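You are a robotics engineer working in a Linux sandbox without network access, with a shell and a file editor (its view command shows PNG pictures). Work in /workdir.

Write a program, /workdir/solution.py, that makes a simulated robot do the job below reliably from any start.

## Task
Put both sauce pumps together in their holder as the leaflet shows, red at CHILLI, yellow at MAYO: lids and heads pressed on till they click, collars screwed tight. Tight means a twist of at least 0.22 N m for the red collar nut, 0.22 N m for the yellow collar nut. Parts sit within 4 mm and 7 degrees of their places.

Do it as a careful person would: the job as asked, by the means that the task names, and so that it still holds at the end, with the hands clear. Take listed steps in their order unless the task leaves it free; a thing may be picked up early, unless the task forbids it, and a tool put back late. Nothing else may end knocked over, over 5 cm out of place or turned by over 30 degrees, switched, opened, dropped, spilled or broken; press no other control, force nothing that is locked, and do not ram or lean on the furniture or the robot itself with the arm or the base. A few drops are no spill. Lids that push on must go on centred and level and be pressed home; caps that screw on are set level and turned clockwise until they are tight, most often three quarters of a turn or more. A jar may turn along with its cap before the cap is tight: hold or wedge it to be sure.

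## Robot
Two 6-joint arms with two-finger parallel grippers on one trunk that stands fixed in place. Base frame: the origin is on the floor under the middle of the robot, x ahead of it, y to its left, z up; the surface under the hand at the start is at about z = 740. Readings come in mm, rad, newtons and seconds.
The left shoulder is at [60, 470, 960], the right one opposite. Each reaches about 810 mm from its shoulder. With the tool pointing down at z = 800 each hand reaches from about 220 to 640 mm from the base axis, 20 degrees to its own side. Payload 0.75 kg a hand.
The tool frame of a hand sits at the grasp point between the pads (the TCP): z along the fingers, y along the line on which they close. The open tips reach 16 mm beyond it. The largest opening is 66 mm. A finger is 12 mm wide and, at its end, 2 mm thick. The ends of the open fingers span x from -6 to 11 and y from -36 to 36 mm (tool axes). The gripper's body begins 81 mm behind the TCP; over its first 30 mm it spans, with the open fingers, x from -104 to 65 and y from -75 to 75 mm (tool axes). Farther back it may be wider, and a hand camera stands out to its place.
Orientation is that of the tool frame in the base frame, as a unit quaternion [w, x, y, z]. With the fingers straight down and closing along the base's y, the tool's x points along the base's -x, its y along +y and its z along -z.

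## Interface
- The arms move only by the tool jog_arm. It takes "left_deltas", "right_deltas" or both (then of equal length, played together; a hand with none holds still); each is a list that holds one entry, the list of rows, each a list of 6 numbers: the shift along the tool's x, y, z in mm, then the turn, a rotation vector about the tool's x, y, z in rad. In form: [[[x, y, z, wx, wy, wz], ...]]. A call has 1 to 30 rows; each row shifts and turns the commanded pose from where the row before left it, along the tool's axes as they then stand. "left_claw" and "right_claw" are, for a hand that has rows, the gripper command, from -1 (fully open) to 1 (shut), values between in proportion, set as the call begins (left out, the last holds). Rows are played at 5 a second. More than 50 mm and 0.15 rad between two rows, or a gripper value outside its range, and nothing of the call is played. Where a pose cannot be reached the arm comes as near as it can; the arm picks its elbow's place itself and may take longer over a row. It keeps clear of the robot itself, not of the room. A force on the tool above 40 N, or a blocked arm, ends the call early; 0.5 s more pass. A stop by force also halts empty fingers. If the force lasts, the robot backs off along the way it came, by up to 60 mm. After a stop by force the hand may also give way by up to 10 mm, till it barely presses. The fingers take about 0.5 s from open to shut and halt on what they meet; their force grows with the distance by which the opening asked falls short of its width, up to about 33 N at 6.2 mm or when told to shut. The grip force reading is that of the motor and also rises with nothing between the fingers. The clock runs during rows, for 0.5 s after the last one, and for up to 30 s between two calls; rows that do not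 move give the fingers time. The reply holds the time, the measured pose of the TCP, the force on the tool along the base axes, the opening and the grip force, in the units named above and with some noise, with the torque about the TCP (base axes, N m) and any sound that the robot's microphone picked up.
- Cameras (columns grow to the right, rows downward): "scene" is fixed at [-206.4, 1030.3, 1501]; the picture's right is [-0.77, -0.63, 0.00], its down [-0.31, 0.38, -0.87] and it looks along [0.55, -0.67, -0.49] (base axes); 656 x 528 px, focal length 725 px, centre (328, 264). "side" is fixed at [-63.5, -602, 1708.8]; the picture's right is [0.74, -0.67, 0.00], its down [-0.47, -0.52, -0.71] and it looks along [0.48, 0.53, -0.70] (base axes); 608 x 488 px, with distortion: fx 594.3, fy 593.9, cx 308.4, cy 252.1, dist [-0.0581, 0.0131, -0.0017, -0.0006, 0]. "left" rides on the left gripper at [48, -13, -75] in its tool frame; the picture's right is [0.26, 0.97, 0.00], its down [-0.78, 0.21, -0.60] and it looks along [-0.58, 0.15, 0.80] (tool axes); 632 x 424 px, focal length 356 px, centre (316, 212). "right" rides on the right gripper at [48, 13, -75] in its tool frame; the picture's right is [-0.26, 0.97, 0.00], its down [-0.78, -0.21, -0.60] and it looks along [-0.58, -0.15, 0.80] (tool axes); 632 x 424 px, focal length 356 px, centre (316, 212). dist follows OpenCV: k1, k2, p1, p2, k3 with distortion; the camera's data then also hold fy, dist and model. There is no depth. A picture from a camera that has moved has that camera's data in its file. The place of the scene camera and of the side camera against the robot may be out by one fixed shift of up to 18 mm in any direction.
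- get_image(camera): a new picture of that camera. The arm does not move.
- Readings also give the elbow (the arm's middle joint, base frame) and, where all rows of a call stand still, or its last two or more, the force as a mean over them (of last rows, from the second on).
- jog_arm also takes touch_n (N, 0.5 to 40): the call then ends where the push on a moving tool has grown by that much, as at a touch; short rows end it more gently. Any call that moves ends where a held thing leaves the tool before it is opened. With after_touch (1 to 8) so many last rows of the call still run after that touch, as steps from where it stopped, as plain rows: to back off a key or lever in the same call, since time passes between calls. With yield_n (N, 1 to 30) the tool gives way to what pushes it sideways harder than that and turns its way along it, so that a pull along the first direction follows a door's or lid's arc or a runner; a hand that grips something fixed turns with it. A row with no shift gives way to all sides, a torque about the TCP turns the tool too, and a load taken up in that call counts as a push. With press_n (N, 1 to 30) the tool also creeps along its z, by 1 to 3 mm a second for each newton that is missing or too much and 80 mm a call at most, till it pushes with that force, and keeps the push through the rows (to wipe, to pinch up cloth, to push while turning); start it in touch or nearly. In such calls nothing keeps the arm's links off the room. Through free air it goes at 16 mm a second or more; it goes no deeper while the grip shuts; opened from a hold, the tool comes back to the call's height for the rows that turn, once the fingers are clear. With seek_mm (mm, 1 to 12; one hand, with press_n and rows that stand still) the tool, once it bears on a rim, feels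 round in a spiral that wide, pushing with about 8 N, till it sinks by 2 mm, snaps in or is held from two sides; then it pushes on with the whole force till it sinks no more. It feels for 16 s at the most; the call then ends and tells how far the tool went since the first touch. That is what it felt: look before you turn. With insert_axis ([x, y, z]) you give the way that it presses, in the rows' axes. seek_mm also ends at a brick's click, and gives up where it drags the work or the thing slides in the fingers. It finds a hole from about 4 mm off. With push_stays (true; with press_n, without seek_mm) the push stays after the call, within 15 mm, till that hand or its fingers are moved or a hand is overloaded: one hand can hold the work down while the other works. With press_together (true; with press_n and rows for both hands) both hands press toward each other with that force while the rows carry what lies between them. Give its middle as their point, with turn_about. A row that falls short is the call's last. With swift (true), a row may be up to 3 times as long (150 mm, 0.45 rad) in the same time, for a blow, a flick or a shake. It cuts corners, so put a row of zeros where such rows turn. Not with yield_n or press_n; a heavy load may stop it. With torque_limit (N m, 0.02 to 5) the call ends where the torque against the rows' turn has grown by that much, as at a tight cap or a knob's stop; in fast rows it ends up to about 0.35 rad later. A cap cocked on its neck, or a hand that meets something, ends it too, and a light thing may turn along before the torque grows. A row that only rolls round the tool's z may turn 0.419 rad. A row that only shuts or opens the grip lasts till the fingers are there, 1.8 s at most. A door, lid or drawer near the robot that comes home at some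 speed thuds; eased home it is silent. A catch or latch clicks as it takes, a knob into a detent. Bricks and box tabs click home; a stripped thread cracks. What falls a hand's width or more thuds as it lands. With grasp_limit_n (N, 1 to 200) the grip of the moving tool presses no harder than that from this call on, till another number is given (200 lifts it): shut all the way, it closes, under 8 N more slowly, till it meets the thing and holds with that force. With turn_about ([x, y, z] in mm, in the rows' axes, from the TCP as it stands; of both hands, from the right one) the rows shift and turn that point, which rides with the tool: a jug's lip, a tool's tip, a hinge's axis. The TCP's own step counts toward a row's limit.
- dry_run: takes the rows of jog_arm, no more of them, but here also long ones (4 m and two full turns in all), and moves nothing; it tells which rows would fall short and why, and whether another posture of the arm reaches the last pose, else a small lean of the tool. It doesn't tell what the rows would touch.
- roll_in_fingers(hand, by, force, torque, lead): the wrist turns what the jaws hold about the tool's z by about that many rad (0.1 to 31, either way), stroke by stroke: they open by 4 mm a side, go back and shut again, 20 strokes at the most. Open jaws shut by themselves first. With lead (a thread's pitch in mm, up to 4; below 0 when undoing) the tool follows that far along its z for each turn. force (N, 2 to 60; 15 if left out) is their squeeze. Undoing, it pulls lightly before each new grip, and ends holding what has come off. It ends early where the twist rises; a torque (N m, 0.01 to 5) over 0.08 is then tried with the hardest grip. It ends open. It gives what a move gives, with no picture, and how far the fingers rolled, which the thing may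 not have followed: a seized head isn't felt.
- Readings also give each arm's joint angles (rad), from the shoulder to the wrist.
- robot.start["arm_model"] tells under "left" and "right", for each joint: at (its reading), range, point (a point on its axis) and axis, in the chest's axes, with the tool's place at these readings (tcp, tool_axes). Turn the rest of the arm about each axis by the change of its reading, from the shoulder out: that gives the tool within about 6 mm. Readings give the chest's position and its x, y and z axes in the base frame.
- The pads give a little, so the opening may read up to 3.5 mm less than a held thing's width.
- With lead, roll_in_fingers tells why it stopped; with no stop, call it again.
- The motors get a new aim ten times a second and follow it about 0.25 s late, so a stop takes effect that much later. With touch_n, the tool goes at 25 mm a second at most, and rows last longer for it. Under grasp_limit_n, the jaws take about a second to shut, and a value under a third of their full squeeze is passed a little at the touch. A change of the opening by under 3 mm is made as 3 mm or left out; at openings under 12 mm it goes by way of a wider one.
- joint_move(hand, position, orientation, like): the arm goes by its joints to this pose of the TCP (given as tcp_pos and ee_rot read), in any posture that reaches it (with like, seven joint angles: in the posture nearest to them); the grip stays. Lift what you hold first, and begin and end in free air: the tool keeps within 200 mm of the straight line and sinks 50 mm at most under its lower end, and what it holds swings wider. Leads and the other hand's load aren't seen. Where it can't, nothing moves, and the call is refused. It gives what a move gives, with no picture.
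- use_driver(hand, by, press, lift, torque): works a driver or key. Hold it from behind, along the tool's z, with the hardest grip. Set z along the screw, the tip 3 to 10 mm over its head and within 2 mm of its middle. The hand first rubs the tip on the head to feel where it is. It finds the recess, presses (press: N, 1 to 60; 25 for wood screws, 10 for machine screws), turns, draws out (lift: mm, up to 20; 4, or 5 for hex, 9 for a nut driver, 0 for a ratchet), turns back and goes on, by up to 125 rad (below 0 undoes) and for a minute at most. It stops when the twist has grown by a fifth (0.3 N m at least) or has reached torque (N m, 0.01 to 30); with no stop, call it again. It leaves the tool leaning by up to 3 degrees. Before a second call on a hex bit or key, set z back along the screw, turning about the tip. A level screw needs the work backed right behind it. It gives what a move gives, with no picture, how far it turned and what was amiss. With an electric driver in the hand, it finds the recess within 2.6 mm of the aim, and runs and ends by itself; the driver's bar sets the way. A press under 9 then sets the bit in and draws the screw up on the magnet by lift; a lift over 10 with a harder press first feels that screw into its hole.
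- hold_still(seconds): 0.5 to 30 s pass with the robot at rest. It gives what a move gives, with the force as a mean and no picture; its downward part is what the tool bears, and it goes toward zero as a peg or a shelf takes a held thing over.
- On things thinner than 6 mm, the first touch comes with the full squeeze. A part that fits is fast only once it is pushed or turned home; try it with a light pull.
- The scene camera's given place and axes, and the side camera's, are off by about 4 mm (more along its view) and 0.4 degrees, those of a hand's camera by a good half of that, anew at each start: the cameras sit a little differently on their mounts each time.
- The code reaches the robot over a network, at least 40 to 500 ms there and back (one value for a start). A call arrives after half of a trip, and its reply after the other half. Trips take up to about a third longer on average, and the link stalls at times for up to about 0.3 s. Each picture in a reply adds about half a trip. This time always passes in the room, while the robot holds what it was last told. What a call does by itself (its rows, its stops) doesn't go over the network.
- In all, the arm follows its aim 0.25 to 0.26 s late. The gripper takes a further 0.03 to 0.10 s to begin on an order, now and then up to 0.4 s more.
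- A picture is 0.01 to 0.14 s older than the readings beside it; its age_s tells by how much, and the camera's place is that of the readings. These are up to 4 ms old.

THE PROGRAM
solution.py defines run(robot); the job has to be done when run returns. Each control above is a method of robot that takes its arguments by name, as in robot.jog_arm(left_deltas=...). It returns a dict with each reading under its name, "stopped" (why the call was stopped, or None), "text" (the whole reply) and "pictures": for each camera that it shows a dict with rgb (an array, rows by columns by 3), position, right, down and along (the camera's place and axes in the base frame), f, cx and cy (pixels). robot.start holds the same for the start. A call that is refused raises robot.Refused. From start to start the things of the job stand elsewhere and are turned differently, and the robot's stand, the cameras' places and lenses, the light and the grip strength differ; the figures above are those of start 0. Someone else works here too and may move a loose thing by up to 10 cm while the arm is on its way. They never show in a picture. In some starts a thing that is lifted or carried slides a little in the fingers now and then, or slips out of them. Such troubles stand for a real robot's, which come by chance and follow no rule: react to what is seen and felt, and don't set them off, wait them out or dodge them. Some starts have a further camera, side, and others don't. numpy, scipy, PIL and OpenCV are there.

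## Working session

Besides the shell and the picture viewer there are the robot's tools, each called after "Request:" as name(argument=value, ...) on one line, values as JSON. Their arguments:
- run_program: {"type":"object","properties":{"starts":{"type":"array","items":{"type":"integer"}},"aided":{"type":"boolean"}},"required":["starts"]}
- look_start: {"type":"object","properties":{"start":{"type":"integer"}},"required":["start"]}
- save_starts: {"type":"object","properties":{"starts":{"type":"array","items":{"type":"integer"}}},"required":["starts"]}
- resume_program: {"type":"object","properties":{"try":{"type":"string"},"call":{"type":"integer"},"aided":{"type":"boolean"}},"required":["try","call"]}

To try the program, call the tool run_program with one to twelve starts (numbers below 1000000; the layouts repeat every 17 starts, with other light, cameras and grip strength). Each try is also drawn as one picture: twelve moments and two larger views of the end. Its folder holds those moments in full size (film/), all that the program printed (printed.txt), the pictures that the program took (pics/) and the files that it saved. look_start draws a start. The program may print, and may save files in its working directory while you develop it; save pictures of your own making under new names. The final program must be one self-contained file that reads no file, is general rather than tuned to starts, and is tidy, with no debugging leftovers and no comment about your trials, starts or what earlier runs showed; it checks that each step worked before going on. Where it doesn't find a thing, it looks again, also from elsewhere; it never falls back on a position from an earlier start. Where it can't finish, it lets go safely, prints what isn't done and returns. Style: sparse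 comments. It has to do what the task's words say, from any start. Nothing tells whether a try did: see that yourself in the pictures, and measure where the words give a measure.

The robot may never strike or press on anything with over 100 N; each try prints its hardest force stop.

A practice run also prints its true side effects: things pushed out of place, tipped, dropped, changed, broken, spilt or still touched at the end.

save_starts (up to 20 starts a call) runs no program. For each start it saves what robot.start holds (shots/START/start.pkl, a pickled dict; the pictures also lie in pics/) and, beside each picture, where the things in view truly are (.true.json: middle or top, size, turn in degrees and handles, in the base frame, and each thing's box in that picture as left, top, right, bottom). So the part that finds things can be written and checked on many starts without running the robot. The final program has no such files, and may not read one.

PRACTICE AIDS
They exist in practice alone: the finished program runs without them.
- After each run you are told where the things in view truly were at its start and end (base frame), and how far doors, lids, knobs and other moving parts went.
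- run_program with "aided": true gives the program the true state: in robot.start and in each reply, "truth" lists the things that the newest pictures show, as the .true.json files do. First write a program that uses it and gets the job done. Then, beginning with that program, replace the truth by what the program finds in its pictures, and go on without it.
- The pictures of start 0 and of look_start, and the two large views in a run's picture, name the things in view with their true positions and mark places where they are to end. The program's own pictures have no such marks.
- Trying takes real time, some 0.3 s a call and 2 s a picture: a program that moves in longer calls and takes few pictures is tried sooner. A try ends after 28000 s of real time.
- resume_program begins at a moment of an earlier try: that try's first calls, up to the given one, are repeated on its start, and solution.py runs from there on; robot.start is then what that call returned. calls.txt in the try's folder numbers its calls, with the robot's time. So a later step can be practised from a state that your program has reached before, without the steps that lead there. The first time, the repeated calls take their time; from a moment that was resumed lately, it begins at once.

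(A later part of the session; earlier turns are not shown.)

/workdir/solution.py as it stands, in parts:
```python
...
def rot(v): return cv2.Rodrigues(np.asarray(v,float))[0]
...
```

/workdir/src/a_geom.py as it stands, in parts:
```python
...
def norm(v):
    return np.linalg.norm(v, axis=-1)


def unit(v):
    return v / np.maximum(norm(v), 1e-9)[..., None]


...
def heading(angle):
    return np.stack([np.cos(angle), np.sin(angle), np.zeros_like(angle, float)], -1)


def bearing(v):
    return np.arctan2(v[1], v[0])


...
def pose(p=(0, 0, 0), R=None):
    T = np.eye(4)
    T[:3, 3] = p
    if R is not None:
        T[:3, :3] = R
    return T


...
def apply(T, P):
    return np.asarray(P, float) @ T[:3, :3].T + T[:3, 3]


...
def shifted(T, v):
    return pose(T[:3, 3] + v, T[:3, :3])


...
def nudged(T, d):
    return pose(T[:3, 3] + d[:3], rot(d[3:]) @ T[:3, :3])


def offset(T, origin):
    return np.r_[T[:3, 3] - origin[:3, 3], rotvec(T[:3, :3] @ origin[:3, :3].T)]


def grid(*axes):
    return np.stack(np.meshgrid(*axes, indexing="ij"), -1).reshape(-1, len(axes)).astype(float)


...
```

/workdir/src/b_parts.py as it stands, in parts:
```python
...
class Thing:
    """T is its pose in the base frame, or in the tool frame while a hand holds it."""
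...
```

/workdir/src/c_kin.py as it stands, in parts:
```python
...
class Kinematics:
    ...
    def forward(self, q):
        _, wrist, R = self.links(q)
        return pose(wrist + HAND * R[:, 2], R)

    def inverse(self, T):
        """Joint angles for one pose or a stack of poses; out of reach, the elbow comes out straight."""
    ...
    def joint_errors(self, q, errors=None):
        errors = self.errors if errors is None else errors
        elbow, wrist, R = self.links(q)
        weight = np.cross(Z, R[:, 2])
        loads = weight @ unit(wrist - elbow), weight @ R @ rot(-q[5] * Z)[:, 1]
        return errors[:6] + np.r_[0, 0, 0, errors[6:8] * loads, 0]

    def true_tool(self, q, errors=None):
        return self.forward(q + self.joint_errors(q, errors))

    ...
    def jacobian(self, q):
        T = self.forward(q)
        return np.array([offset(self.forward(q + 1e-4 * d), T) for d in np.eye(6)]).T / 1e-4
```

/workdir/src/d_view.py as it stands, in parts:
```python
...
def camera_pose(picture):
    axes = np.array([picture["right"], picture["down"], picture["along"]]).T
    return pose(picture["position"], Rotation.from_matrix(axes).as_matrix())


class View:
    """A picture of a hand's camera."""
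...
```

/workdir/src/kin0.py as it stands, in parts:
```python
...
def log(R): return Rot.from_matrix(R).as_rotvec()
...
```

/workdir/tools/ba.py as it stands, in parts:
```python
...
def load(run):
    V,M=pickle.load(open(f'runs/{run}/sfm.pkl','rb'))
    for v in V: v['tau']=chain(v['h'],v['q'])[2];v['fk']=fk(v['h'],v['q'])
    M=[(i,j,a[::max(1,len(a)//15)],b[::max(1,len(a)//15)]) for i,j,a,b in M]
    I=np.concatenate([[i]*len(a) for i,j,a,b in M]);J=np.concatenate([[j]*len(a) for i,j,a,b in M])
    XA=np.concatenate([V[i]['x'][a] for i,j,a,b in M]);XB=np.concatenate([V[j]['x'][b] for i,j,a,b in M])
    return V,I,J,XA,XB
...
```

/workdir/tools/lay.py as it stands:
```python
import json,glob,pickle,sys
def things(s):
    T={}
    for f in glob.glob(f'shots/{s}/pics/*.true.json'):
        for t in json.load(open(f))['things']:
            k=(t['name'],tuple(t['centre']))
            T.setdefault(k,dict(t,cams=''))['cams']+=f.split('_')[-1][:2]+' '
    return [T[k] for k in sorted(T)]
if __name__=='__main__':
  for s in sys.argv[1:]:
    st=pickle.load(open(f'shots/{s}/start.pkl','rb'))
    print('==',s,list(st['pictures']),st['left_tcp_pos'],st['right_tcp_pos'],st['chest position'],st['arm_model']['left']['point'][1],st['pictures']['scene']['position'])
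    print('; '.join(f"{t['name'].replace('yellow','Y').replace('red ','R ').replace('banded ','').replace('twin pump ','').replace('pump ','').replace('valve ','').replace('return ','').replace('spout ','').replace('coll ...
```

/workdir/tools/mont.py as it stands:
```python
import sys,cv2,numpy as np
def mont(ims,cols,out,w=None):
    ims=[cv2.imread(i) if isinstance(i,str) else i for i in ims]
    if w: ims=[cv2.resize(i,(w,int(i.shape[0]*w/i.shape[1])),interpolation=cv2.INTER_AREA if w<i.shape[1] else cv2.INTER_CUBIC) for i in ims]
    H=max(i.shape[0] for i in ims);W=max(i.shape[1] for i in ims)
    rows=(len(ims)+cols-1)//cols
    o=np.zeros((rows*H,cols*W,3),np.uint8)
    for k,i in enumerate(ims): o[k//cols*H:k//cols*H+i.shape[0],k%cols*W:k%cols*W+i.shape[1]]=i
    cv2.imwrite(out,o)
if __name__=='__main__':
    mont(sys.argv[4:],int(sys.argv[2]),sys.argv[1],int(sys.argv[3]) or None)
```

```bash
cd /workdir; cat > src/e_arm.py <<'E'


# ---------------------------------------------------------------- moving an arm

class Trouble(Exception):
    """A step did not work out."""


def blend(a, b, share):
    return nudged(a, share * offset(b, a))


class Arm(Kinematics):
    """The joints are soft and stick, so each is aimed past its goal by a lead that depends on its direction."""

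    LEAD = np.array([0, -1.0, -0.6, 0, -0.15, 0]) * DEG
    PLAY = np.array([0.25, 0.55, 0.45, 0.12, 0.12, 0.2]) * DEG

    def __init__(self, robot, name):
        start = robot.start
        model = start["arm_model"][name]
        super().__init__(np.round(start["chest position"]) + model["point"][1])
        self.robot, self.name, self.other, self.held = robot, name, None, None
        self.side = np.sign(self.shoulder[1])
        self.signs = np.where([1, 0, 0, 1, 0, 1], np.sign(model["axis"][0][2]), 1)
        self.cast = np.zeros(2)
        self.trim, self.way = np.zeros(6), np.zeros(6)
        self.read(start)
        self.aim = self.forward(self.q)

    def read(self, reply):
        q = np.delete(reply[self.name + "_joint angles"], 2) * self.signs
        J = self.jacobian(q)[:3]
        miss = reply[self.name + "_tcp_pos"] - self.forward(q)[:3, 3]
        self.q = q + J.T @ np.linalg.solve(J @ J.T + 300 ** 2 * np.eye(3), miss)
        self.width = reply[self.name + "_gripper_width"]
        self.force, self.torque = np.array(reply[self.name + "_force"]), np.array(reply[self.name + "_torque"])

    @property
    def tool(self):
        return self.true_tool(self.q)

    def call(self, control, **arguments):
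        reply = getattr(self.robot, control)(**arguments)
        for arm in (self, self.other):
            if arm.name + "_tcp_pos" in reply:
                arm.read(reply)
        return reply

    def look(self):
        self.wait()
        return View(self.robot.get_image(camera=self.name)["pictures"][self.name], self, self.q, self.width)

    def joints_for(self, T):
        q = self.inverse(T)
        return q - self.joint_errors(q)

    def resync(self):
        """Sets the aim anew where the arm stands; rows are counted from the aim."""
        q = self.q + self.LEAD
        self.aim, self.trim, self.way = self.forward(q), np.zeros(6), np.zeros(6)
        self.call("joint_move", hand=self.name, position=self.aim[:3, 3].tolist(), like=np.insert(q * self.signs, 2, 0).tolist(),
                  orientation=np.roll(Rotation.from_matrix(self.aim[:3, :3]).as_quat(), 1).tolist())

    def play(self, aims, width=None, **options):
        rows = []
        for aim in aims:
            start, step = self.aim, offset(aim, self.aim)
            count = int(max(norm(step[:3]) / 49, norm(step[3:]) / 0.145)) + 1
            for k in range(count):
                to = blend(start, aim, (k + 1) / count)
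                rows.append(offset(inv(self.aim) @ to, pose()).tolist())
                self.aim = to
        if width is not None:
            options[self.name + "_claw"] = float(np.clip(1 - 2 * width / OPEN, -1, 1))
        for k in range(0, len(rows), 30):
            reply = self.call("jog_arm", **{self.name + "_deltas": [rows[k:k + 30]]}, **options)
            if reply["stopped"]:
                break
        return reply

    def wait(self, rows=1, **options):
        return self.play([self.aim] * rows, **options)

    def follow(self, path, **options):
        aims, last = [], self.q
        for q in map(self.joints_for, path):
            self.way = np.where(np.abs(q - last) > 0.08 * DEG, np.sign(q - last), self.way)
            self.trim *= np.exp(-norm(q - last) / 0.3)
            aims.append(self.forward(q + self.LEAD + self.trim + self.way * self.PLAY))
            last = q
        return self.play(aims, **options)

    def move(self, *goals, pace=30, **options):
        """Goes in straight lines through the goals, easing in and out."""
        stops = [self.tool, *goals]
        steps = [offset(b, a) for a, b in zip(stops, stops[1:])]
        marks = np.cumsum([0] + [max(norm(s[:3]), 280 * norm(s[3:]), 1e-3) for s in steps])
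        count = int(marks[-1] / pace) + 2
        speed = np.minimum(np.minimum(np.arange(count) + 1, count - np.arange(count)), 3)
        at = np.interp(np.cumsum(speed) / speed.sum() * marks[-1], marks, np.arange(len(stops)))[:-1]
        return self.follow([blend(stops[int(s)], stops[int(s) + 1], s % 1) for s in at] + stops[-1:], **options)

    def miss(self, goal, point):
        return np.r_[apply(goal, point) - apply(self.tool, point), offset(goal, self.tool)[3:]]

    def correct(self, goal, point=16 * Z, depth_weight=0.4, **options):
        """One small step toward the goal, by the joints that need not turn back for it."""
        weights = np.r_[1, 1, depth_weight, [0.8 / DEG] * 3]
        J = self.jacobian(self.q)
        J[:3] += np.cross(J[3:].T, self.tool[:3, :3] @ point).T
        J, wanted = J * weights[:, None], self.miss(goal, point) * weights
        choices = []
        for used in grid(*[(0, 1)] * 6):
            A = J * used
            dq = np.linalg.solve(A.T @ A + (0.3 / DEG) ** 2 * np.eye(6), A.T @ wanted)
            turning = used * (dq * self.way <= 0)
            choices.append((norm(A @ dq - wanted) ** 2 + 0.02 * used.sum() + turning @ (0.25 * self.PLAY * norm(J.T)) ** 2, dq, used))
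        _, dq, used = min(choices, key=lambda c: c[0])
        way, before = np.where(used, np.sign(dq), self.way), self.q
        aim = self.inverse(self.aim) + 0.9 * dq + 0.8 * (way - self.way) * self.PLAY
        aim += used * (way == self.way) * self.stuck * way * 0.4 * self.PLAY
        reply = self.play([self.forward(aim)], **options)
        self.way, self.stuck = way, used * ((self.q - before) * way < 0.25 * np.abs(dq))
        self.trim = aim - self.q - self.LEAD - way * self.PLAY
        return reply

    def settle(self, goal, point=16 * Z, across=0.6, depth=1.5, tries=10):
        self.stuck = np.zeros(6)
        for _ in range(tries):
            miss = self.miss(goal, point)
            if norm(miss[:2]) < across and abs(miss[2]) < depth and norm(miss[3:]) < (0.7 + across) * DEG:
                return True
            self.correct(goal, point, across / depth)
        return False


def hand_turn(yaw=0.0, lean=0.0, toward=0.0):
    """Fingers down, turned by yaw, then leant so that they point toward a bearing."""
    return rot(lean * heading(toward - np.pi / 2)) @ rot(yaw * Z) @ np.diag([-1.0, 1, -1])
E
cat > tools/build.sh <<'E'
#!/bin/bash
cd /workdir; cat src/[a-y]_*.py > solution.py
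if [ -n "$1" ]; then cat exp/common.py "$@" >> solution.py; fi
python3 -m py_compile solution.py
E
chmod +x tools/build.sh
cat > exp/common.py <<'E'


import pickle, sys, time
np.set_printoptions(suppress=True,linewidth=170,precision=2)
LOG=open('log.txt','w',buffering=1)
def say(*a): print(*a,file=LOG)
def setup(robot):
    s=int(os.getcwd().split('start')[-1].split('_')[0])
    L,R=Arm(robot,'left'),Arm(robot,'right');L.other,R.other=R,L
    (L.errors,R.errors),T=pickle.load(open(f'/workdir/runs/cal{s}.pkl','rb'))
    return L,R,[Thing(*t) for t in T]
def extra(r): return [t for t in r['text'].split('\n') if not t.startswith(('time','left_','right_','chest','left joints','right joints'))]
E
cat > exp/settle.py <<'E'
def run(robot):
    L,R,T=setup(robot);rng=np.random.default_rng(0)
    for a in (L,R): a.resync();a.move(pose((330,a.side*350,1050),hand_turn()))
    for a in (L,R):
        for k in range(5):
            d=rng.uniform(420,660);b=-a.side*rng.uniform(0.6,0.9);p=a.shoulder+d*heading(b);p[2]=rng.uniform(860,930)
            G=pose(p,hand_turn(b,max(0,(d-550)/200),b))
            a.move(shifted(G,40*Z));a.move(G,pace=15);say(a.name,round(d),'move',a.miss(G,16*Z)/[1,1,1,DEG,DEG,DEG])
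            a.stuck=np.zeros(6);o=[]
            for i in range(8):
                a.correct(G);m=a.miss(G,16*Z);o.append('%.1f/%.1f/%.1f'%(norm(m[:2]),m[2],norm(m[3:])/DEG))
                if norm(m[:2])<0.4 and abs(m[2])<1.5: break
            say('   settle',*o);o=[]
            for i in range(6):
                G=shifted(G,-4*Z);a.correct(G);m=a.miss(G,16*Z);o.append('%.1f/%.1f/%.1f'%(norm(m[:2]),m[2],norm(m[3:])/DEG))
            for i in range(2):
                a.wait();m=a.miss(G,16*Z);o.append('w%.1f/%.1f/%.1f'%(norm(m[:2]),m[2],norm(m[3:])/DEG))
            say('   down',*o)
            a.move(shifted(G,70*Z))
        a.move(pose((330,a.side*350,1050),hand_turn()))
E
tools/build.sh exp/settle.py
```

```text
(no output)
```

Request:
run_program(starts=[2], aided=true)

```text
start 2: the program ran to its end; ended at 246 s after 181 calls; force stops 0; side effects: none; picture: runs/007_start2/film.png
truly, at the start (base frame, mm): twin pump holder middle [481.0, 97.0, 767.0], turned -30.0 degrees; red banded jar middle [711.0, 421.0, 803.0], turned -90.0 degrees; pump barrel middle [642.0, 514.0, 761.0], turned 45.0 degrees; valve ball middle [418.0, 303.0, 747.0], turned -149.0 degrees; return spring middle [566.0, 286.0, 772.0], turned -13.0 degrees; red plunger middle [585.0, -427.0, 786.0], turned 107.0 degrees; yellow banded jar middle [738.0, -288.0, 803.0], turned -93.0 degrees; pump barrel middle [644.0, -269.0, 812.0], turned -93.0 degrees; valve ball middle [479.0, -312.0, 747.0], turned -23.0 degrees; return spring middle [637.0, -435.0, 772.0], turned -48.0 degrees; yellow plunger middle [586.0, 352.0, 786.0], turned -145.0 degrees; red jar lid middle [732.0, -400.0, 762.0], turned -93.0 degrees; red collar nut middle [539.0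, 436.0, 759.0], turned -166.0 degrees; red spout head middle [509.0, 297.0, 761.0], turned 176.0 degrees; yellow jar lid middle [711.0, 309.0, 762.0], turned -90.0 degrees; yellow collar nut middle [409.0, -263.0, 751.0], turned -36.0 degrees
truly, at the end (base frame, mm): twin pump holder middle [481.0, 97.0, 767.0], turned -30.0 degrees; red banded jar middle [711.0, 421.0, 803.0], turned -90.0 degrees; pump barrel middle [642.0, 514.0, 761.0], turned 45.0 degrees; valve ball middle [418.0, 303.0, 747.0], turned -149.0 degrees; return spring middle [566.0, 286.0, 772.0], turned -13.0 degrees; red plunger middle [585.0, -427.0, 786.0], turned 107.0 degrees; yellow banded jar middle [738.0, -288.0, 803.0], turned -93.0 degrees; pump barrel middle [644.0, -269.0, 812.0], turned -93.0 degrees; valve ball middle [479.0, -312.0, 747.0], turned -23.0 degrees; return spring middle [637.0, -435.0, 772.0], turned -48.0 degrees; yellow plunger middle [586.0, 352.0, 786.0], turned -145.0 degrees; red jar lid middle [732.0, -400.0, 762.0], turned -93.0 degrees; red collar nut middle [539.0, 436.0, 759.0], turned -166.0 degrees; red spout head middle [509.0, 297.0, 761.0], turned 176.0 degrees; yellow jar lid middle [711.0, 309.0, 762.0], turned -90.0 degrees; yellow collar nut middle [409.0, -263.0, 751.0], turned -36.0 degrees
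```

```bash
cd /workdir; cat $(ls -d runs/0*/ | tail -1)log.txt
```

```text
left 573 move [ 0.11  0.78 -0.07  0.04 -0.01 -0.1 ]
   settle 0.1/0.9/0.2
   down 0.2/0.4/0.2 0.1/-1.8/0.2 2.7/4.8/1.1 0.7/0.9/0.3 1.5/-3.0/0.3 1.2/1.7/0.4 w1.3/2.1/0.4 w1.5/2.4/0.4
left 424 move [-0.38  1.01 -2.07  0.26  0.24  0.01]
   settle 1.6/2.5/0.5 0.8/2.1/0.2 1.0/0.2/0.1 1.4/-1.8/0.7 0.5/-1.4/0.7 0.7/-0.3/0.6 0.7/-0.3/0.6 0.5/-0.4/0.7
   down 1.1/-2.8/0.9 0.9/0.1/0.2 0.8/-1.3/0.3 1.0/-0.0/0.5 0.4/-0.2/0.4 0.2/-0.6/0.2 w0.3/-0.2/0.1 w0.5/-0.0/0.2
left 566 move [0.64 0.4  0.27 0.01 0.01 0.25]
   settle 0.7/0.7/0.2 2.0/2.5/0.2 1.9/2.8/0.6 1.2/2.8/0.4 1.3/1.0/1.0 2.1/-4.0/1.3 1.9/-3.0/1.0 0.6/-0.8/0.8
   down 0.5/-1.5/1.1 0.3/-2.3/1.3 0.6/-0.5/1.0 2.1/1.5/0.3 1.2/0.3/0.3 1.9/-2.1/0.5 w1.8/-1.8/0.4 w1.7/-1.5/0.4
left 644 move [ 0.16 -0.56  1.13 -0.32  0.1  -0.09]
   settle 1.7/2.3/0.3 1.4/2.7/0.4 0.5/-1.7/0.3 0.7/-1.4/0.3 0.7/-0.8/0.5 1.0/-0.8/0.5 1.4/1.5/1.0 0.5/0.2/0.8
   down 0.9/-1.8/0.6 0.9/1.5/0.5 0.8/0.9/0.4 1.5/0.2/0.6 1.5/-4.4/0.7 1.6/3.8/0.6 w2.1/4.4/0.7 w2.1/4.9/0.7
left 626 move [-0.99 -1.33  0.11 -0.17 -0.31  0.02]
   settle 0.7/5.9/0.7 2.5/6.6/1.0 1.4/-3.1/0.7 1.4/-3.0/0.9 0.7/2.5/0.5 1.1/1.4/0.5 0.3/-1.2/1.1
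   down 1.2/-3.6/0.7 0.4/-2.5/0.6 0.5/0.2/0.4 3.1/-4.2/1.1 1.2/-0.7/0.4 0.9/1.7/0.7 w1.0/2.6/0.7 w1.1/2.8/0.7
right 462 move [-1.43  0.06 -0.   -0.02  0.45 -0.34]
   settle 0.8/0.8/0.2 0.2/1.3/0.1
   down 0.6/-1.7/0.2 0.2/-1.1/0.1 0.5/-0.5/0.1 0.6/-0.1/0.3 0.3/-1.1/0.2 0.4/-0.8/0.3 w0.4/-0.2/0.4 w0.5/-0.0/0.4
right 492 move [-1.28  0.64 -0.2   0.23  0.05 -0.22]
   settle 1.3/2.0/0.5 1.1/2.3/0.3 0.7/2.0/0.1 0.8/1.1/0.6 2.1/-2.9/0.8 1.4/-1.7/0.9 0.4/-0.4/0.7
   down 0.3/-3.1/0.8 2.6/1.2/0.4 1.6/0.9/0.1 1.3/-1.5/0.6 1.0/0.6/0.5 1.0/-0.7/0.3 w1.3/-0.4/0.3 w1.3/-0.2/0.3
right 450 move [-1.21 -1.24 -1.12 -0.14  0.23  0.25]
   settle 0.5/1.6/0.2 1.2/1.7/0.3 0.5/1.7/0.3 1.3/-2.1/0.8 1.8/-2.3/1.0 1.2/-2.0/0.6 1.2/0.6/0.3 1.4/2.4/0.3
   down 1.7/-1.5/0.9 1.0/0.3/0.3 0.8/0.4/0.2 0.7/-1.1/0.4 0.4/-0.3/0.3 0.4/0.2/0.5 w0.5/0.4/0.5 w0.5/0.7/0.5
right 568 move [-0.38  0.49  6.15  0.5  -0.25 -0.11]
   settle 0.5/2.4/0.3 1.4/0.2/0.3 1.2/-0.8/0.2 3.2/-1.5/1.0 0.9/1.6/0.1 1.6/1.5/0.2 0.7/0.3/0.6 0.8/0.1/0.6
   down 1.6/-4.1/0.6 0.7/0.8/0.4 0.2/-3.1/0.6 0.6/0.6/0.6 0.8/-0.7/0.6 0.2/-0.7/0.9 w0.5/-0.3/0.8 w0.3/-0.3/0.9
right 655 move [-1.23  0.43  0.97  0.35 -0.07  0.08]
   settle 1.6/5.6/0.7 1.4/7.1/0.5 1.3/0.9/0.4 0.8/-0.7/0.3 2.0/-2.0/0.9 0.6/-0.3/0.7 2.6/0.9/0.7 2.5/-1.6/1.0
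   down 0.5/-0.5/0.8 0.7/-1.4/0.9 0.2/-5.4/1.1 1.0/0.7/1.0 1.1/-0.1/0.9 1.7/2.6/0.7 w1.8/2.5/0.6 w1.6/2.4/0.6
```

```bash
cd /workdir; cat > exp/ident.py <<'E'
def run(robot):
    L,R,T=setup(robot);D=[]
    for a in (L,R): a.resync();a.move(pose((400,a.side*200,980),hand_turn(-a.side*.6)));a.move(pose((440,a.side*180,900),hand_turn(-a.side*.6)))
    Q={a:a.inverse(a.aim) for a in (L,R)}
    for js in ((0,1),(4,2),(3,4)):
        for st in [0]*3+[.05]*20+[0]*2+[-.05]*24:
            kw={}
            for a,j in zip((L,R),js):
                Q[a]=Q[a]+st*DEG*np.eye(6)[j]*(2 if j in(1,2) and st<0 else 1);to=a.forward(Q[a]);kw[a.name+'_deltas']=[[offset(inv(a.aim)@to,pose()).tolist()]];a.aim=to
            r=L.call('jog_arm',**kw);D.append((js,[Q[L],Q[R]],[L.q,R.q]))
    pickle.dump(D,open('log.pkl','wb'))
E
tools/build.sh exp/ident.py
```

```text
(no output)
```

Request:
run_program(starts=[2], aided=true)

```text
start 2: the program ran to its end; ended at 184 s after 153 calls; force stops 0; side effects: none; picture: runs/008_start2/film.png
truly, at the start (base frame, mm): twin pump holder middle [481.0, 97.0, 767.0], turned -30.0 degrees; red banded jar middle [711.0, 421.0, 803.0], turned -90.0 degrees; pump barrel middle [642.0, 514.0, 761.0], turned 45.0 degrees; valve ball middle [418.0, 303.0, 747.0], turned -149.0 degrees; return spring middle [566.0, 286.0, 772.0], turned -13.0 degrees; red plunger middle [585.0, -427.0, 786.0], turned 107.0 degrees; yellow banded jar middle [738.0, -288.0, 803.0], turned -93.0 degrees; pump barrel middle [644.0, -269.0, 812.0], turned -93.0 degrees; valve ball middle [479.0, -312.0, 747.0], turned -23.0 degrees; return spring middle [637.0, -435.0, 772.0], turned -48.0 degrees; yellow plunger middle [586.0, 352.0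, 786.0], turned -145.0 degrees; red jar lid middle [732.0, -400.0, 762.0], turned -93.0 degrees; red collar nut middle [539.0, 436.0, 759.0], turned -166.0 degrees; red spout head middle [509.0, 297.0, 761.0], turned 176.0 degrees; yellow jar lid middle [711.0, 309.0, 762.0], turned -90.0 degrees; yellow collar nut middle [409.0, -263.0, 751.0], turned -36.0 degrees
truly, at the end (base frame, mm): twin pump holder middle [481.0, 97.0, 767.0], turned -30.0 degrees; red banded jar middle [711.0, 421.0, 803.0], turned -90.0 degrees; pump barrel middle [642.0, 514.0, 761.0], turned 45.0 degrees; valve ball middle [418.0, 303.0, 747.0], turned -149.0 degrees; return spring middle [566.0, 286.0, 772.0], turned -13.0 degrees; red plunger middle [585.0, -427.0, 786.0], turned 107.0 degrees; yellow banded jar middle [738.0, -288.0, 803.0], turned -93.0 degrees; pump barrel middle [644.0, -269.0, 812.0], turned -93.0 degrees; valve ball middle [479.0, -312.0, 747.0], turned -23.0 degrees; return spring middle [637.0, -435.0, 772.0], turned -48.0 degrees; yellow plunger middle [586.0, 352.0, 786.0], turned -145.0 degrees; red jar lid middle [732.0, -400.0, 762.0], turned -93.0 degrees; red collar nut middle [539.0, 436.0, 759.0], turned -166.0 degrees; red spout head middle [509.0, 297.0, 761.0], turned 176.0 degrees; yellow jar lid middle [711.0, 309.0, 762.0], turned -90.0 degrees; yellow collar nut middle [409.0, -263.0, 751.0], turned -36.0 degrees
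```

```bash
cd /workdir; cat > /tmp/a.py <<'E'
import sys; sys.path.insert(0,'tools')
from dev import *
D=pickle.load(open('runs/008_start2/log.pkl','rb'));C=np.array([d[1] for d in D])/DEG;Q=np.array([d[2] for d in D])/DEG;ims=[]
for j in range(6):
  for a in range(2):
    im=np.full((220,900,3),255,np.uint8);cv2.rectangle(im,(0,0),(899,219),(0,0,0))
    for y,c in ((C[:,a,j]-C[0,a,j],(200,150,150)),(Q[:,a,j]-Q[0,a,j],(0,0,255))):
        cv2.polylines(im,[np.c_[np.arange(len(y))*6,120-y*85].astype(np.int32)],False,c,1,cv2.LINE_AA)
    ims.append(im)
mont(ims,2,'view/a.png')
E
python3 /tmp/a.py
```

```text
(no output)
```

View /workdir/view/a.png

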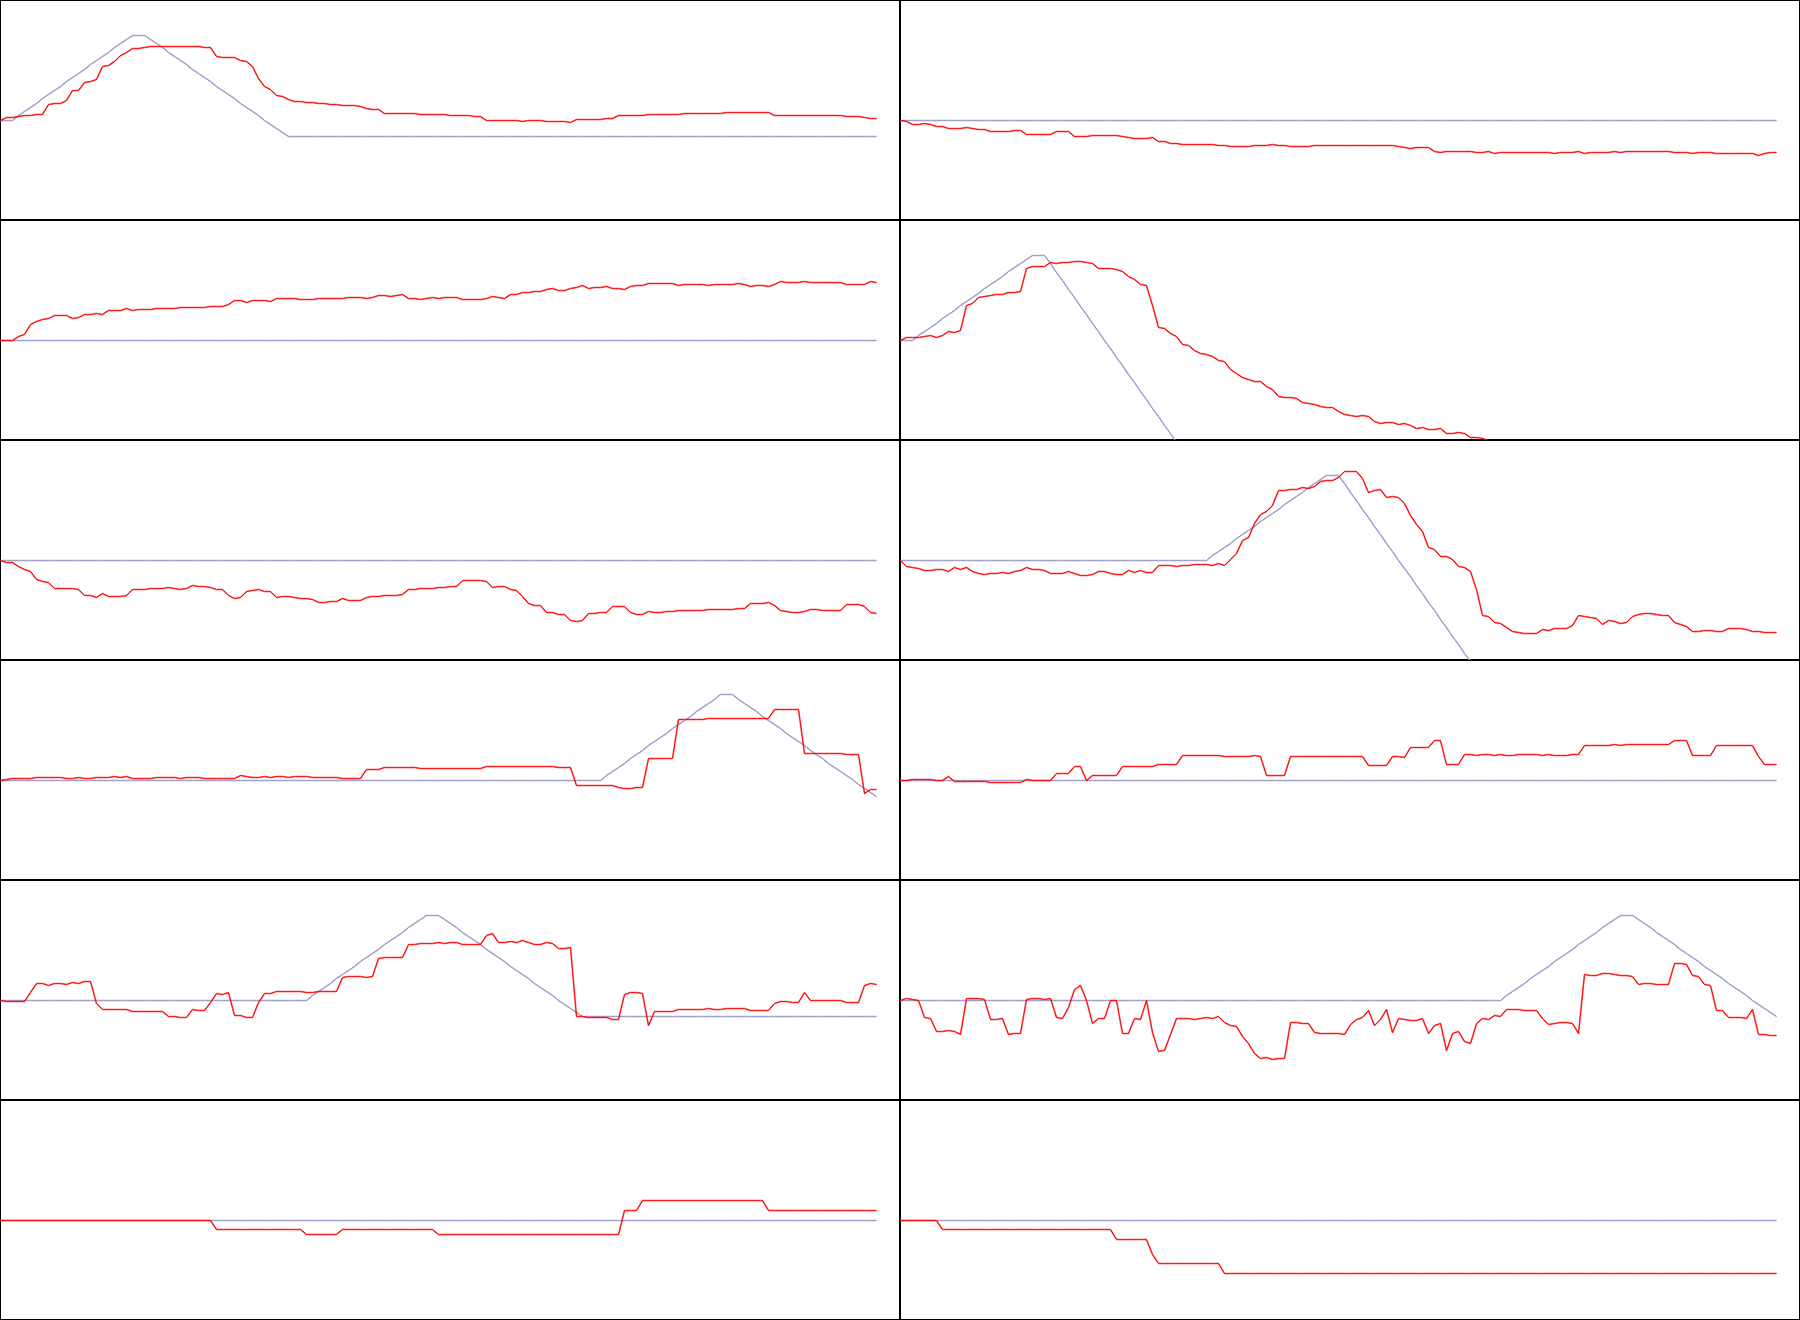

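```bash
cd /workdir; python3 - <<'E'
s=open('src/e_arm.py').read()
s=s.replace("+ 0.9 * dq + 0.8 * (way","+ 0.8 * dq + 0.6 * (way").replace("way * 0.4 * self.PLAY","way * 0.3 * self.PLAY")
s=s.replace("self.trim, self.way = np.zeros(6), np.zeros(6)\n        self.read","self.trim, self.way, self.stuck = np.zeros((3, 6))\n        self.read")
open('src/e_arm.py','w').write(s)
E
cat >> exp/common.py <<'E'
GRIP=np.array([3,0,10.])
def gp(point,lean,toward,yaw=0):
    R=hand_turn((toward+yaw)*DEG,lean*DEG,toward*DEG);return pose(np.array(point)-R@GRIP,R)
def tr(r,name,near=None):
    c=[t for t in r['truth'] if name in t['name']]
    if near is not None: c.sort(key=lambda t:norm(np.array(t['centre'])-near))
    return c[0] if c else None
def rep(a,tag,name=None,r=None):
    r=r or a.wait();t=tr(r,name,a.tool[:3,3]) if name else None
    say(tag,'grip',apply(a.tool,GRIP).round(1),'w',a.width,r[a.name+'_grip_force'],'F',a.force,'M',a.torque,(t['centre'],t['yaw'],t['tilt']) if t else '',r['stopped'] or '',extra(r) or '')
    return r
def watch(a,point,dist,az,el):
    R=hand_turn(az*DEG,(53-el)*DEG,az*DEG);m=inv(a.forward(a.q0))@a.cam0
    d=R@unit(m[:3,2]-0.15*m[:3,1]);return pose(np.array(point)-dist*d-R@m[:3,3],R)
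def setup2(robot):
    L,R,T=setup(robot)
    S=pickle.load(open('/workdir/shots/2/start.pkl','rb'))
    for a in (L,R): a.q0=np.delete(S[a.name+'_joint angles'],2)*a.signs;a.cam0=camera_pose(S['pictures'][a.name]);a.resync()
    return L,R,T
SH=[]
def shot(a,tag=''):
    r=a.wait();p=a.robot.get_image(camera=a.name)
    SH.append(dict(h=a.name,im=p['pictures'][a.name],q=a.q,w=a.width,q2=a.other.q,truth=p.get('truth'),tag=tag));pickle.dump(SH,open('shots.pkl','wb'))
E
cat > exp/p1.py <<'E'
def run(robot):
    L,R,T=setup2(robot)
    for a in (L,R): a.move(pose((330,a.side*350,1000),hand_turn()))
    H=[t for t in T if t.kind=='holder'][0];W=apply(H.T,(-WELL_X,0,0));say('well',W)
    b=-4;G=gp(np.array([711,421,858-16])+40.3*heading((b+90)*DEG),22,b)
    L.move(shifted(G,80*Z),width=30);L.move(shifted(G,30*Z));L.settle(shifted(G,30*Z),across=1,depth=3);shot(L,'jar')
    L.move(G,pace=10);L.settle(G,across=1,depth=3);rep(L,'at','red banded')
    L.wait(3,width=0);rep(L,'shut','red banded');J=inv(L.tool)@pose((711,421,748))
    L.move(shifted(G,30*Z),pace=10);rep(L,'lift','red banded');L.move(shifted(G,110*Z));rep(L,'lift','red banded');shot(L,'jar held')
    P=pose(W+65*Z,rot(-40*DEG*Z))@inv(J);L.move(shifted(P,50*Z),pace=20);L.move(P);L.settle(P);r=rep(L,'over','red banded');shot(L,'jar over')
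    R.move(watch(R,W+90*Z,260,60,15));shot(R,'jar over');r=rep(L,'over','red banded')
    for k in range(14):
        r=L.play([shifted(L.aim,-5*Z)]);rep(L,'down','red banded',r)
        if L.force[2]>12: break
    shot(R,'jar in')
    L.wait(3,width=25);rep(L,'open','red banded');L.move(shifted(L.tool,60*Z));rep(L,'up','red banded');L.move(watch(L,W+130*Z,220,-50,15))
    b=6;G=gp((732,-400,748+21),30,b)
    R.move(pose((330,-350,1000),hand_turn()),shifted(G,120*Z),width=56);R.move(shifted(G,25*Z));R.settle(shifted(G,25*Z),across=1);shot(R,'lid')
    R.move(G,pace=8);R.settle(G,across=1);rep(R,'at','red jar lid');R.wait(3,width=0);rep(R,'shut','red jar lid');J=inv(R.tool)@pose((732,-400,748))
    R.move(shifted(G,130*Z));rep(R,'lift','red jar lid');shot(R,'lid held')
    P=pose(W+130*Z,rot(52*DEG*Z))@inv(J);R.move(gp((550,-350,920),30,15),gp((460,-50,920),30,45),shifted(P,40*Z));shot(L,'lid high');R.move(P);R.settle(P);rep(R,'over','red jar lid');shot(R,'lid over');shot(L,'lid over')
    for k in range(16):
        r=R.play([shifted(R.aim,-4*Z)]);rep(R,'down','red jar lid',r)
        if R.force[2]>28 or r['stopped']: break
    shot(L,'lid on');R.wait(3,width=56);rep(R,'open','red jar lid');R.resync();R.move(shifted(R.tool,40*Z-20*Y));rep(R,'up','red jar lid');shot(L,'lid on')
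E
tools/build.sh exp/p1.py
```

```text
(no output)
```

Request:
run_program(starts=[2], aided=true)

```text
start 2: the program ran to its end; ended at 136 s after 92 calls; force stops 0; side effects: none; picture: runs/009_start2/film.png
truly, at the start (base frame, mm): twin pump holder middle [481.0, 97.0, 767.0], turned -30.0 degrees; red banded jar middle [711.0, 421.0, 803.0], turned -90.0 degrees; pump barrel middle [642.0, 514.0, 761.0], turned 45.0 degrees; valve ball middle [418.0, 303.0, 747.0], turned -149.0 degrees; return spring middle [566.0, 286.0, 772.0], turned -13.0 degrees; red plunger middle [585.0, -427.0, 786.0], turned 107.0 degrees; yellow banded jar middle [738.0, -288.0, 803.0], turned -93.0 degrees; pump barrel middle [644.0, -269.0, 812.0], turned -93.0 degrees; valve ball middle [479.0, -312.0, 747.0], turned -23.0 degrees; return spring middle [637.0, -435.0, 772.0], turned -48.0 degrees; yellow plunger middle [586.0, 352.0, 786.0], turned -145.0 degrees; red jar lid middle [732.0, -400.0, 762.0], turned -93.0 degrees; red collar nut middle [539.0, 436.0, 759.0], turned -166.0 degrees; red spout head middle [509.0, 297.0, 761.0], turned 176.0 degrees; yellow jar lid middle [711.0, 309.0, 762.0], turned -90.0 degrees; yellow collar nut middle [409.0, -263.0, 751.0], turned -36.0 degrees
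truly, at the end (base frame, mm): twin pump holder middle [481.0, 97.0, 767.0], turned -30.0 degrees; red banded jar middle [430.0, 125.0, 803.0], turned -130.0 degrees; pump barrel middle [642.0, 514.0, 761.0], turned 45.0 degrees; valve ball middle [418.0, 303.0, 747.0], turned -149.0 degrees; return spring middle [566.0, 286.0, 772.0], turned -13.0 degrees; red plunger middle [585.0, -427.0, 786.0], turned 107.0 degrees; yellow banded jar middle [738.0, -288.0, 803.0], turned -93.0 degrees; pump barrel middle [644.0, -269.0, 812.0], turned -93.0 degrees; valve ball middle [479.0, -312.0, 747.0], turned -23.0 degrees; return spring middle [637.0, -435.0, 772.0], turned -48.0 degrees; yellow plunger middle [586.0, 352.0, 786.0], turned -145.0 degrees; red jar lid middle [430.0, 125.0, 865.0], turned -41.0 degrees; red collar nut middle [539.0, 436.0, 759.0], turned -166.0 degrees; red spout head middle [509.0, 297.0, 761.0], turned 176.0 degrees; yellow jar lid middle [711.0, 309.0, 762.0], turned -90.0 degrees; yellow collar nut middle [409.0, -263.0, 751.0], turned -36.0 degrees
```

```bash
cd /workdir; cat > tools/last.sh <<'E'
#!/bin/bash
cd /workdir; d=$(ls -d runs/[0-9]*/ | tail -1); echo $d; cat ${d}log.txt | cut -c1-330
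python3 - $d ${1:-3} ${2:-600} <<'P'
import sys,glob,cv2; sys.path.insert(0,'tools')
from mont import mont
f=[x for x in sorted(glob.glob(sys.argv[1]+'pics/*.png')) if '/000_' not in x]
if f: mont([cv2.imread(x)[::-1,::-1] for x in f],int(sys.argv[2]),'view/a.png',int(sys.argv[3]))
P
E
chmod +x tools/last.sh; tools/last.sh
```

```text
runs/009_start2/
well [429.51 125.47 739.74]
at grip [712.5 461.4 839.7] w 29.9 0.1 F [-2.4 -0.8  0.5] M [-0.03 -0.03  0.03] ([711.0, 421.0, 803.0], -90.0, 0)  
shut grip [712.4 460.9 839.3] w 3.1 31.7 F [-1.3 -0.7  2.6] M [0.03 0.06 0.05] ([714.0, 417.0, 806.0], -86.0, 4)  
lift grip [711.9 462.5 861.8] w 3.1 32.2 F [ 0.2  0.3 -3.4] M [ 0.03 -0.02 -0.02] ([713.0, 419.0, 828.0], -86.0, 3)  
lift grip [711.4 463.2 943.7] w 3.1 31.6 F [-2.1  0.  -1.5] M [ 0.04 -0.01 -0.05] ([710.0, 420.0, 908.0], -86.0, 3)  
over grip [456.2 155.3 895.5] w 3.1 31.7 F [ 0.2 -0.3  0.4] M [ 0.08  0.03 -0.02] ([431.0, 123.0, 860.0], -125.0, 5)  
over grip [455.2 155.7 893.7] w 3.1 31.6 F [-0.1 -0.1 -0.4] M [ 0.04 -0.01 -0.01] ([430.0, 124.0, 859.0], -125.0, 5)  
down grip [456.3 155.1 890.9] w 3.1 32.5 F [ 0.7  0.1 -0.5] M [0.05 0.   0.  ] ([431.0, 123.0, 856.0], -125.0, 5)  
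down grip [456.4 155.  885.7] w 3.1 32.0 F [0.6 0.1 0. ] M [ 0.04  0.02 -0.01] ([432.0, 123.0, 851.0], -125.0, 5)  
down grip [457.6 154.1 883.1] w 3.1 32.1 F [-0.8  0.1  2.9] M [ 0.04  0.04 -0.04] ([433.0, 122.0, 848.0], -125.0, 5)  
down grip [458.9 153.1 883. ] w 3.1 31.9 F [-1.8  3.   8.6] M [ 0.06  0.13 -0.05] ([434.0, 121.0, 848.0], -125.0, 6)  
down grip [460.4 152.2 883. ] w 3.1 31.7 F [-3.3  3.5 13.7] M [ 0.05  0.22 -0.02] ([436.0, 120.0, 849.0], -125.0, 7)  
open grip [457.6 154.4 870.8] w 24.8 0.0 F [ 0.1 -0.4  0.4] M [ 0.01 -0.03 -0.01] ([432.0, 125.0, 803.0], -130.0, 0)  
up grip [457.2 154.7 928.9] w 24.8 0.1 F [ 1.2  0.1 -2.6] M [-0.03 -0.08 -0.05] ([432.0, 125.0, 803.0], -130.0, 0)  
at grip [ 733.1 -399.9  767.9] w 56.1 0.2 F [-1.   0.4  2.9] M [-0.05  0.05 -0.01] ([735.0, -400.0, 762.0], -92.0, 0)  
shut grip [ 733.5 -401.   767.9] w 37.7 32.3 F [-2.4  0.1  4.3] M [-0.13  0.05 -0.09] ([735.0, -400.0, 762.0], -93.0, 0)  
lift grip [ 730.9 -401.2  887.9] w 37.7 32.1 F [ 0.7 -0.5 -2.2] M [ 0.   -0.04  0.02] ([733.0, -401.0, 882.0], -92.0, 1)  
over grip [430.9 126.1 889.1] w 37.7 32.2 F [-1.6 -2.   0.1] M [ 0.07  0.02 -0.05] ([432.0, 125.0, 882.0], -41.0, 1)  
down grip [430.4 126.2 886.1] w 37.7 32.0 F [ 0.  -0.2  0.5] M [-0.02  0.06 -0.04] ([432.0, 125.0, 880.0], -41.0, 1)  
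down grip [431.  126.7 884.4] w 37.7 31.7 F [-0.2 -1.5  0.5] M [-0.03  0.02 -0.01] ([432.0, 126.0, 878.0], -41.0, 1)  
down grip [430.6 126.5 871.8] w 37.4 32.1 F [2.6 4.6 2.7] M [-0.14 -0.01 -0.02] ([432.0, 126.0, 865.0], -41.0, 0)  ['heard: snap']
down grip [430.6 126.5 872. ] w 37.4 32.0 F [1.3 0.3 2.3] M [-0.1   0.   -0.03] ([432.0, 126.0, 865.0], -41.0, 0)  
down grip [431.2 127.5 871.6] w 37.4 32.1 F [-0.2  1.   3.7] M [-0.09 -0.01 -0.05] ([433.0, 127.0, 865.0], -41.0, 0)  
down grip [431.4 127.8 871.6] w 37.4 31.9 F [1.3 1.9 7.9] M [-0.24  0.06 -0.02] ([433.0, 127.0, 865.0], -41.0, 0)  
down grip [431.7 128.  871.7] w 37.4 32.2 F [-0.2  0.7  9. ] M [-0.2   0.12  0.01] ([433.0, 127.0, 865.0], -41.0, 0)  
down grip [431.7 128.1 871.7] w 37.4 31.7 F [-1.2 -2.1 10.1] M [-0.26  0.13  0.01] ([433.0, 127.0, 865.0], -42.0, 0)  
down grip [432.  128.6 872. ] w 37.4 32.5 F [-2.2 -3.2 12.7] M [-0.27  0.13  0.04] ([433.0, 128.0, 866.0], -42.0, 1)  
down grip [432.5 129.4 872.2] w 37.4 31.4 F [-4.  -5.5 14.9] M [-0.33  0.18  0.09] ([434.0, 128.0, 866.0], -42.0, 1)  
down grip [432.7 130.  872.5] w 37.4 31.6 F [-4.4 -5.9 15. ] M [-0.34  0.22  0.14] ([434.0, 129.0, 866.0], -42.0, 2)  
down grip [433.2 130.6 872.7] w 37.4 32.3 F [-4.2 -6.2 17.1] M [-0.36  0.24  0.12] ([434.0, 129.0, 867.0], -42.0, 2)  
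down grip [433.5 131.3 873. ] w 37.4 32.5 F [ -6.  -10.4  17.7] M [-0.33  0.26  0.17] ([435.0, 130.0, 867.0], -42.0, 3)  
down grip [434.1 132.  873.2] w 37.4 31.6 F [-6.2 -8.2 19.5] M [-0.34  0.25  0.15] ([435.0, 131.0, 867.0], -43.0, 3)  
down grip [434.7 133.  873.5] w 37.4 31.8 F [-5.7 -7.9 21.2] M [-0.33  0.3   0.13] ([436.0, 131.0, 868.0], -43.0, 4)  
down grip [435.2 133.9 873.9] w 37.4 32.4 F [-5.6 -9.9 21.7] M [-0.36  0.26  0.13] ([436.0, 132.0, 868.0], -43.0, 5)  
open grip [436.1 135.1 875.3] w 56.4 0.0 F [-0.1  1.3  1.1] M [-0.04  0.06  0.  ] ([431.0, 126.0, 865.0], -42.0, 0)  
up grip [435.  113.3 899.9] w 56.4 0.1 F [ 2.6  3.4 -1.5] M [ 0.05 -0.03 -0.04] ([430.0, 125.0, 865.0], -41.0, 0)  
```

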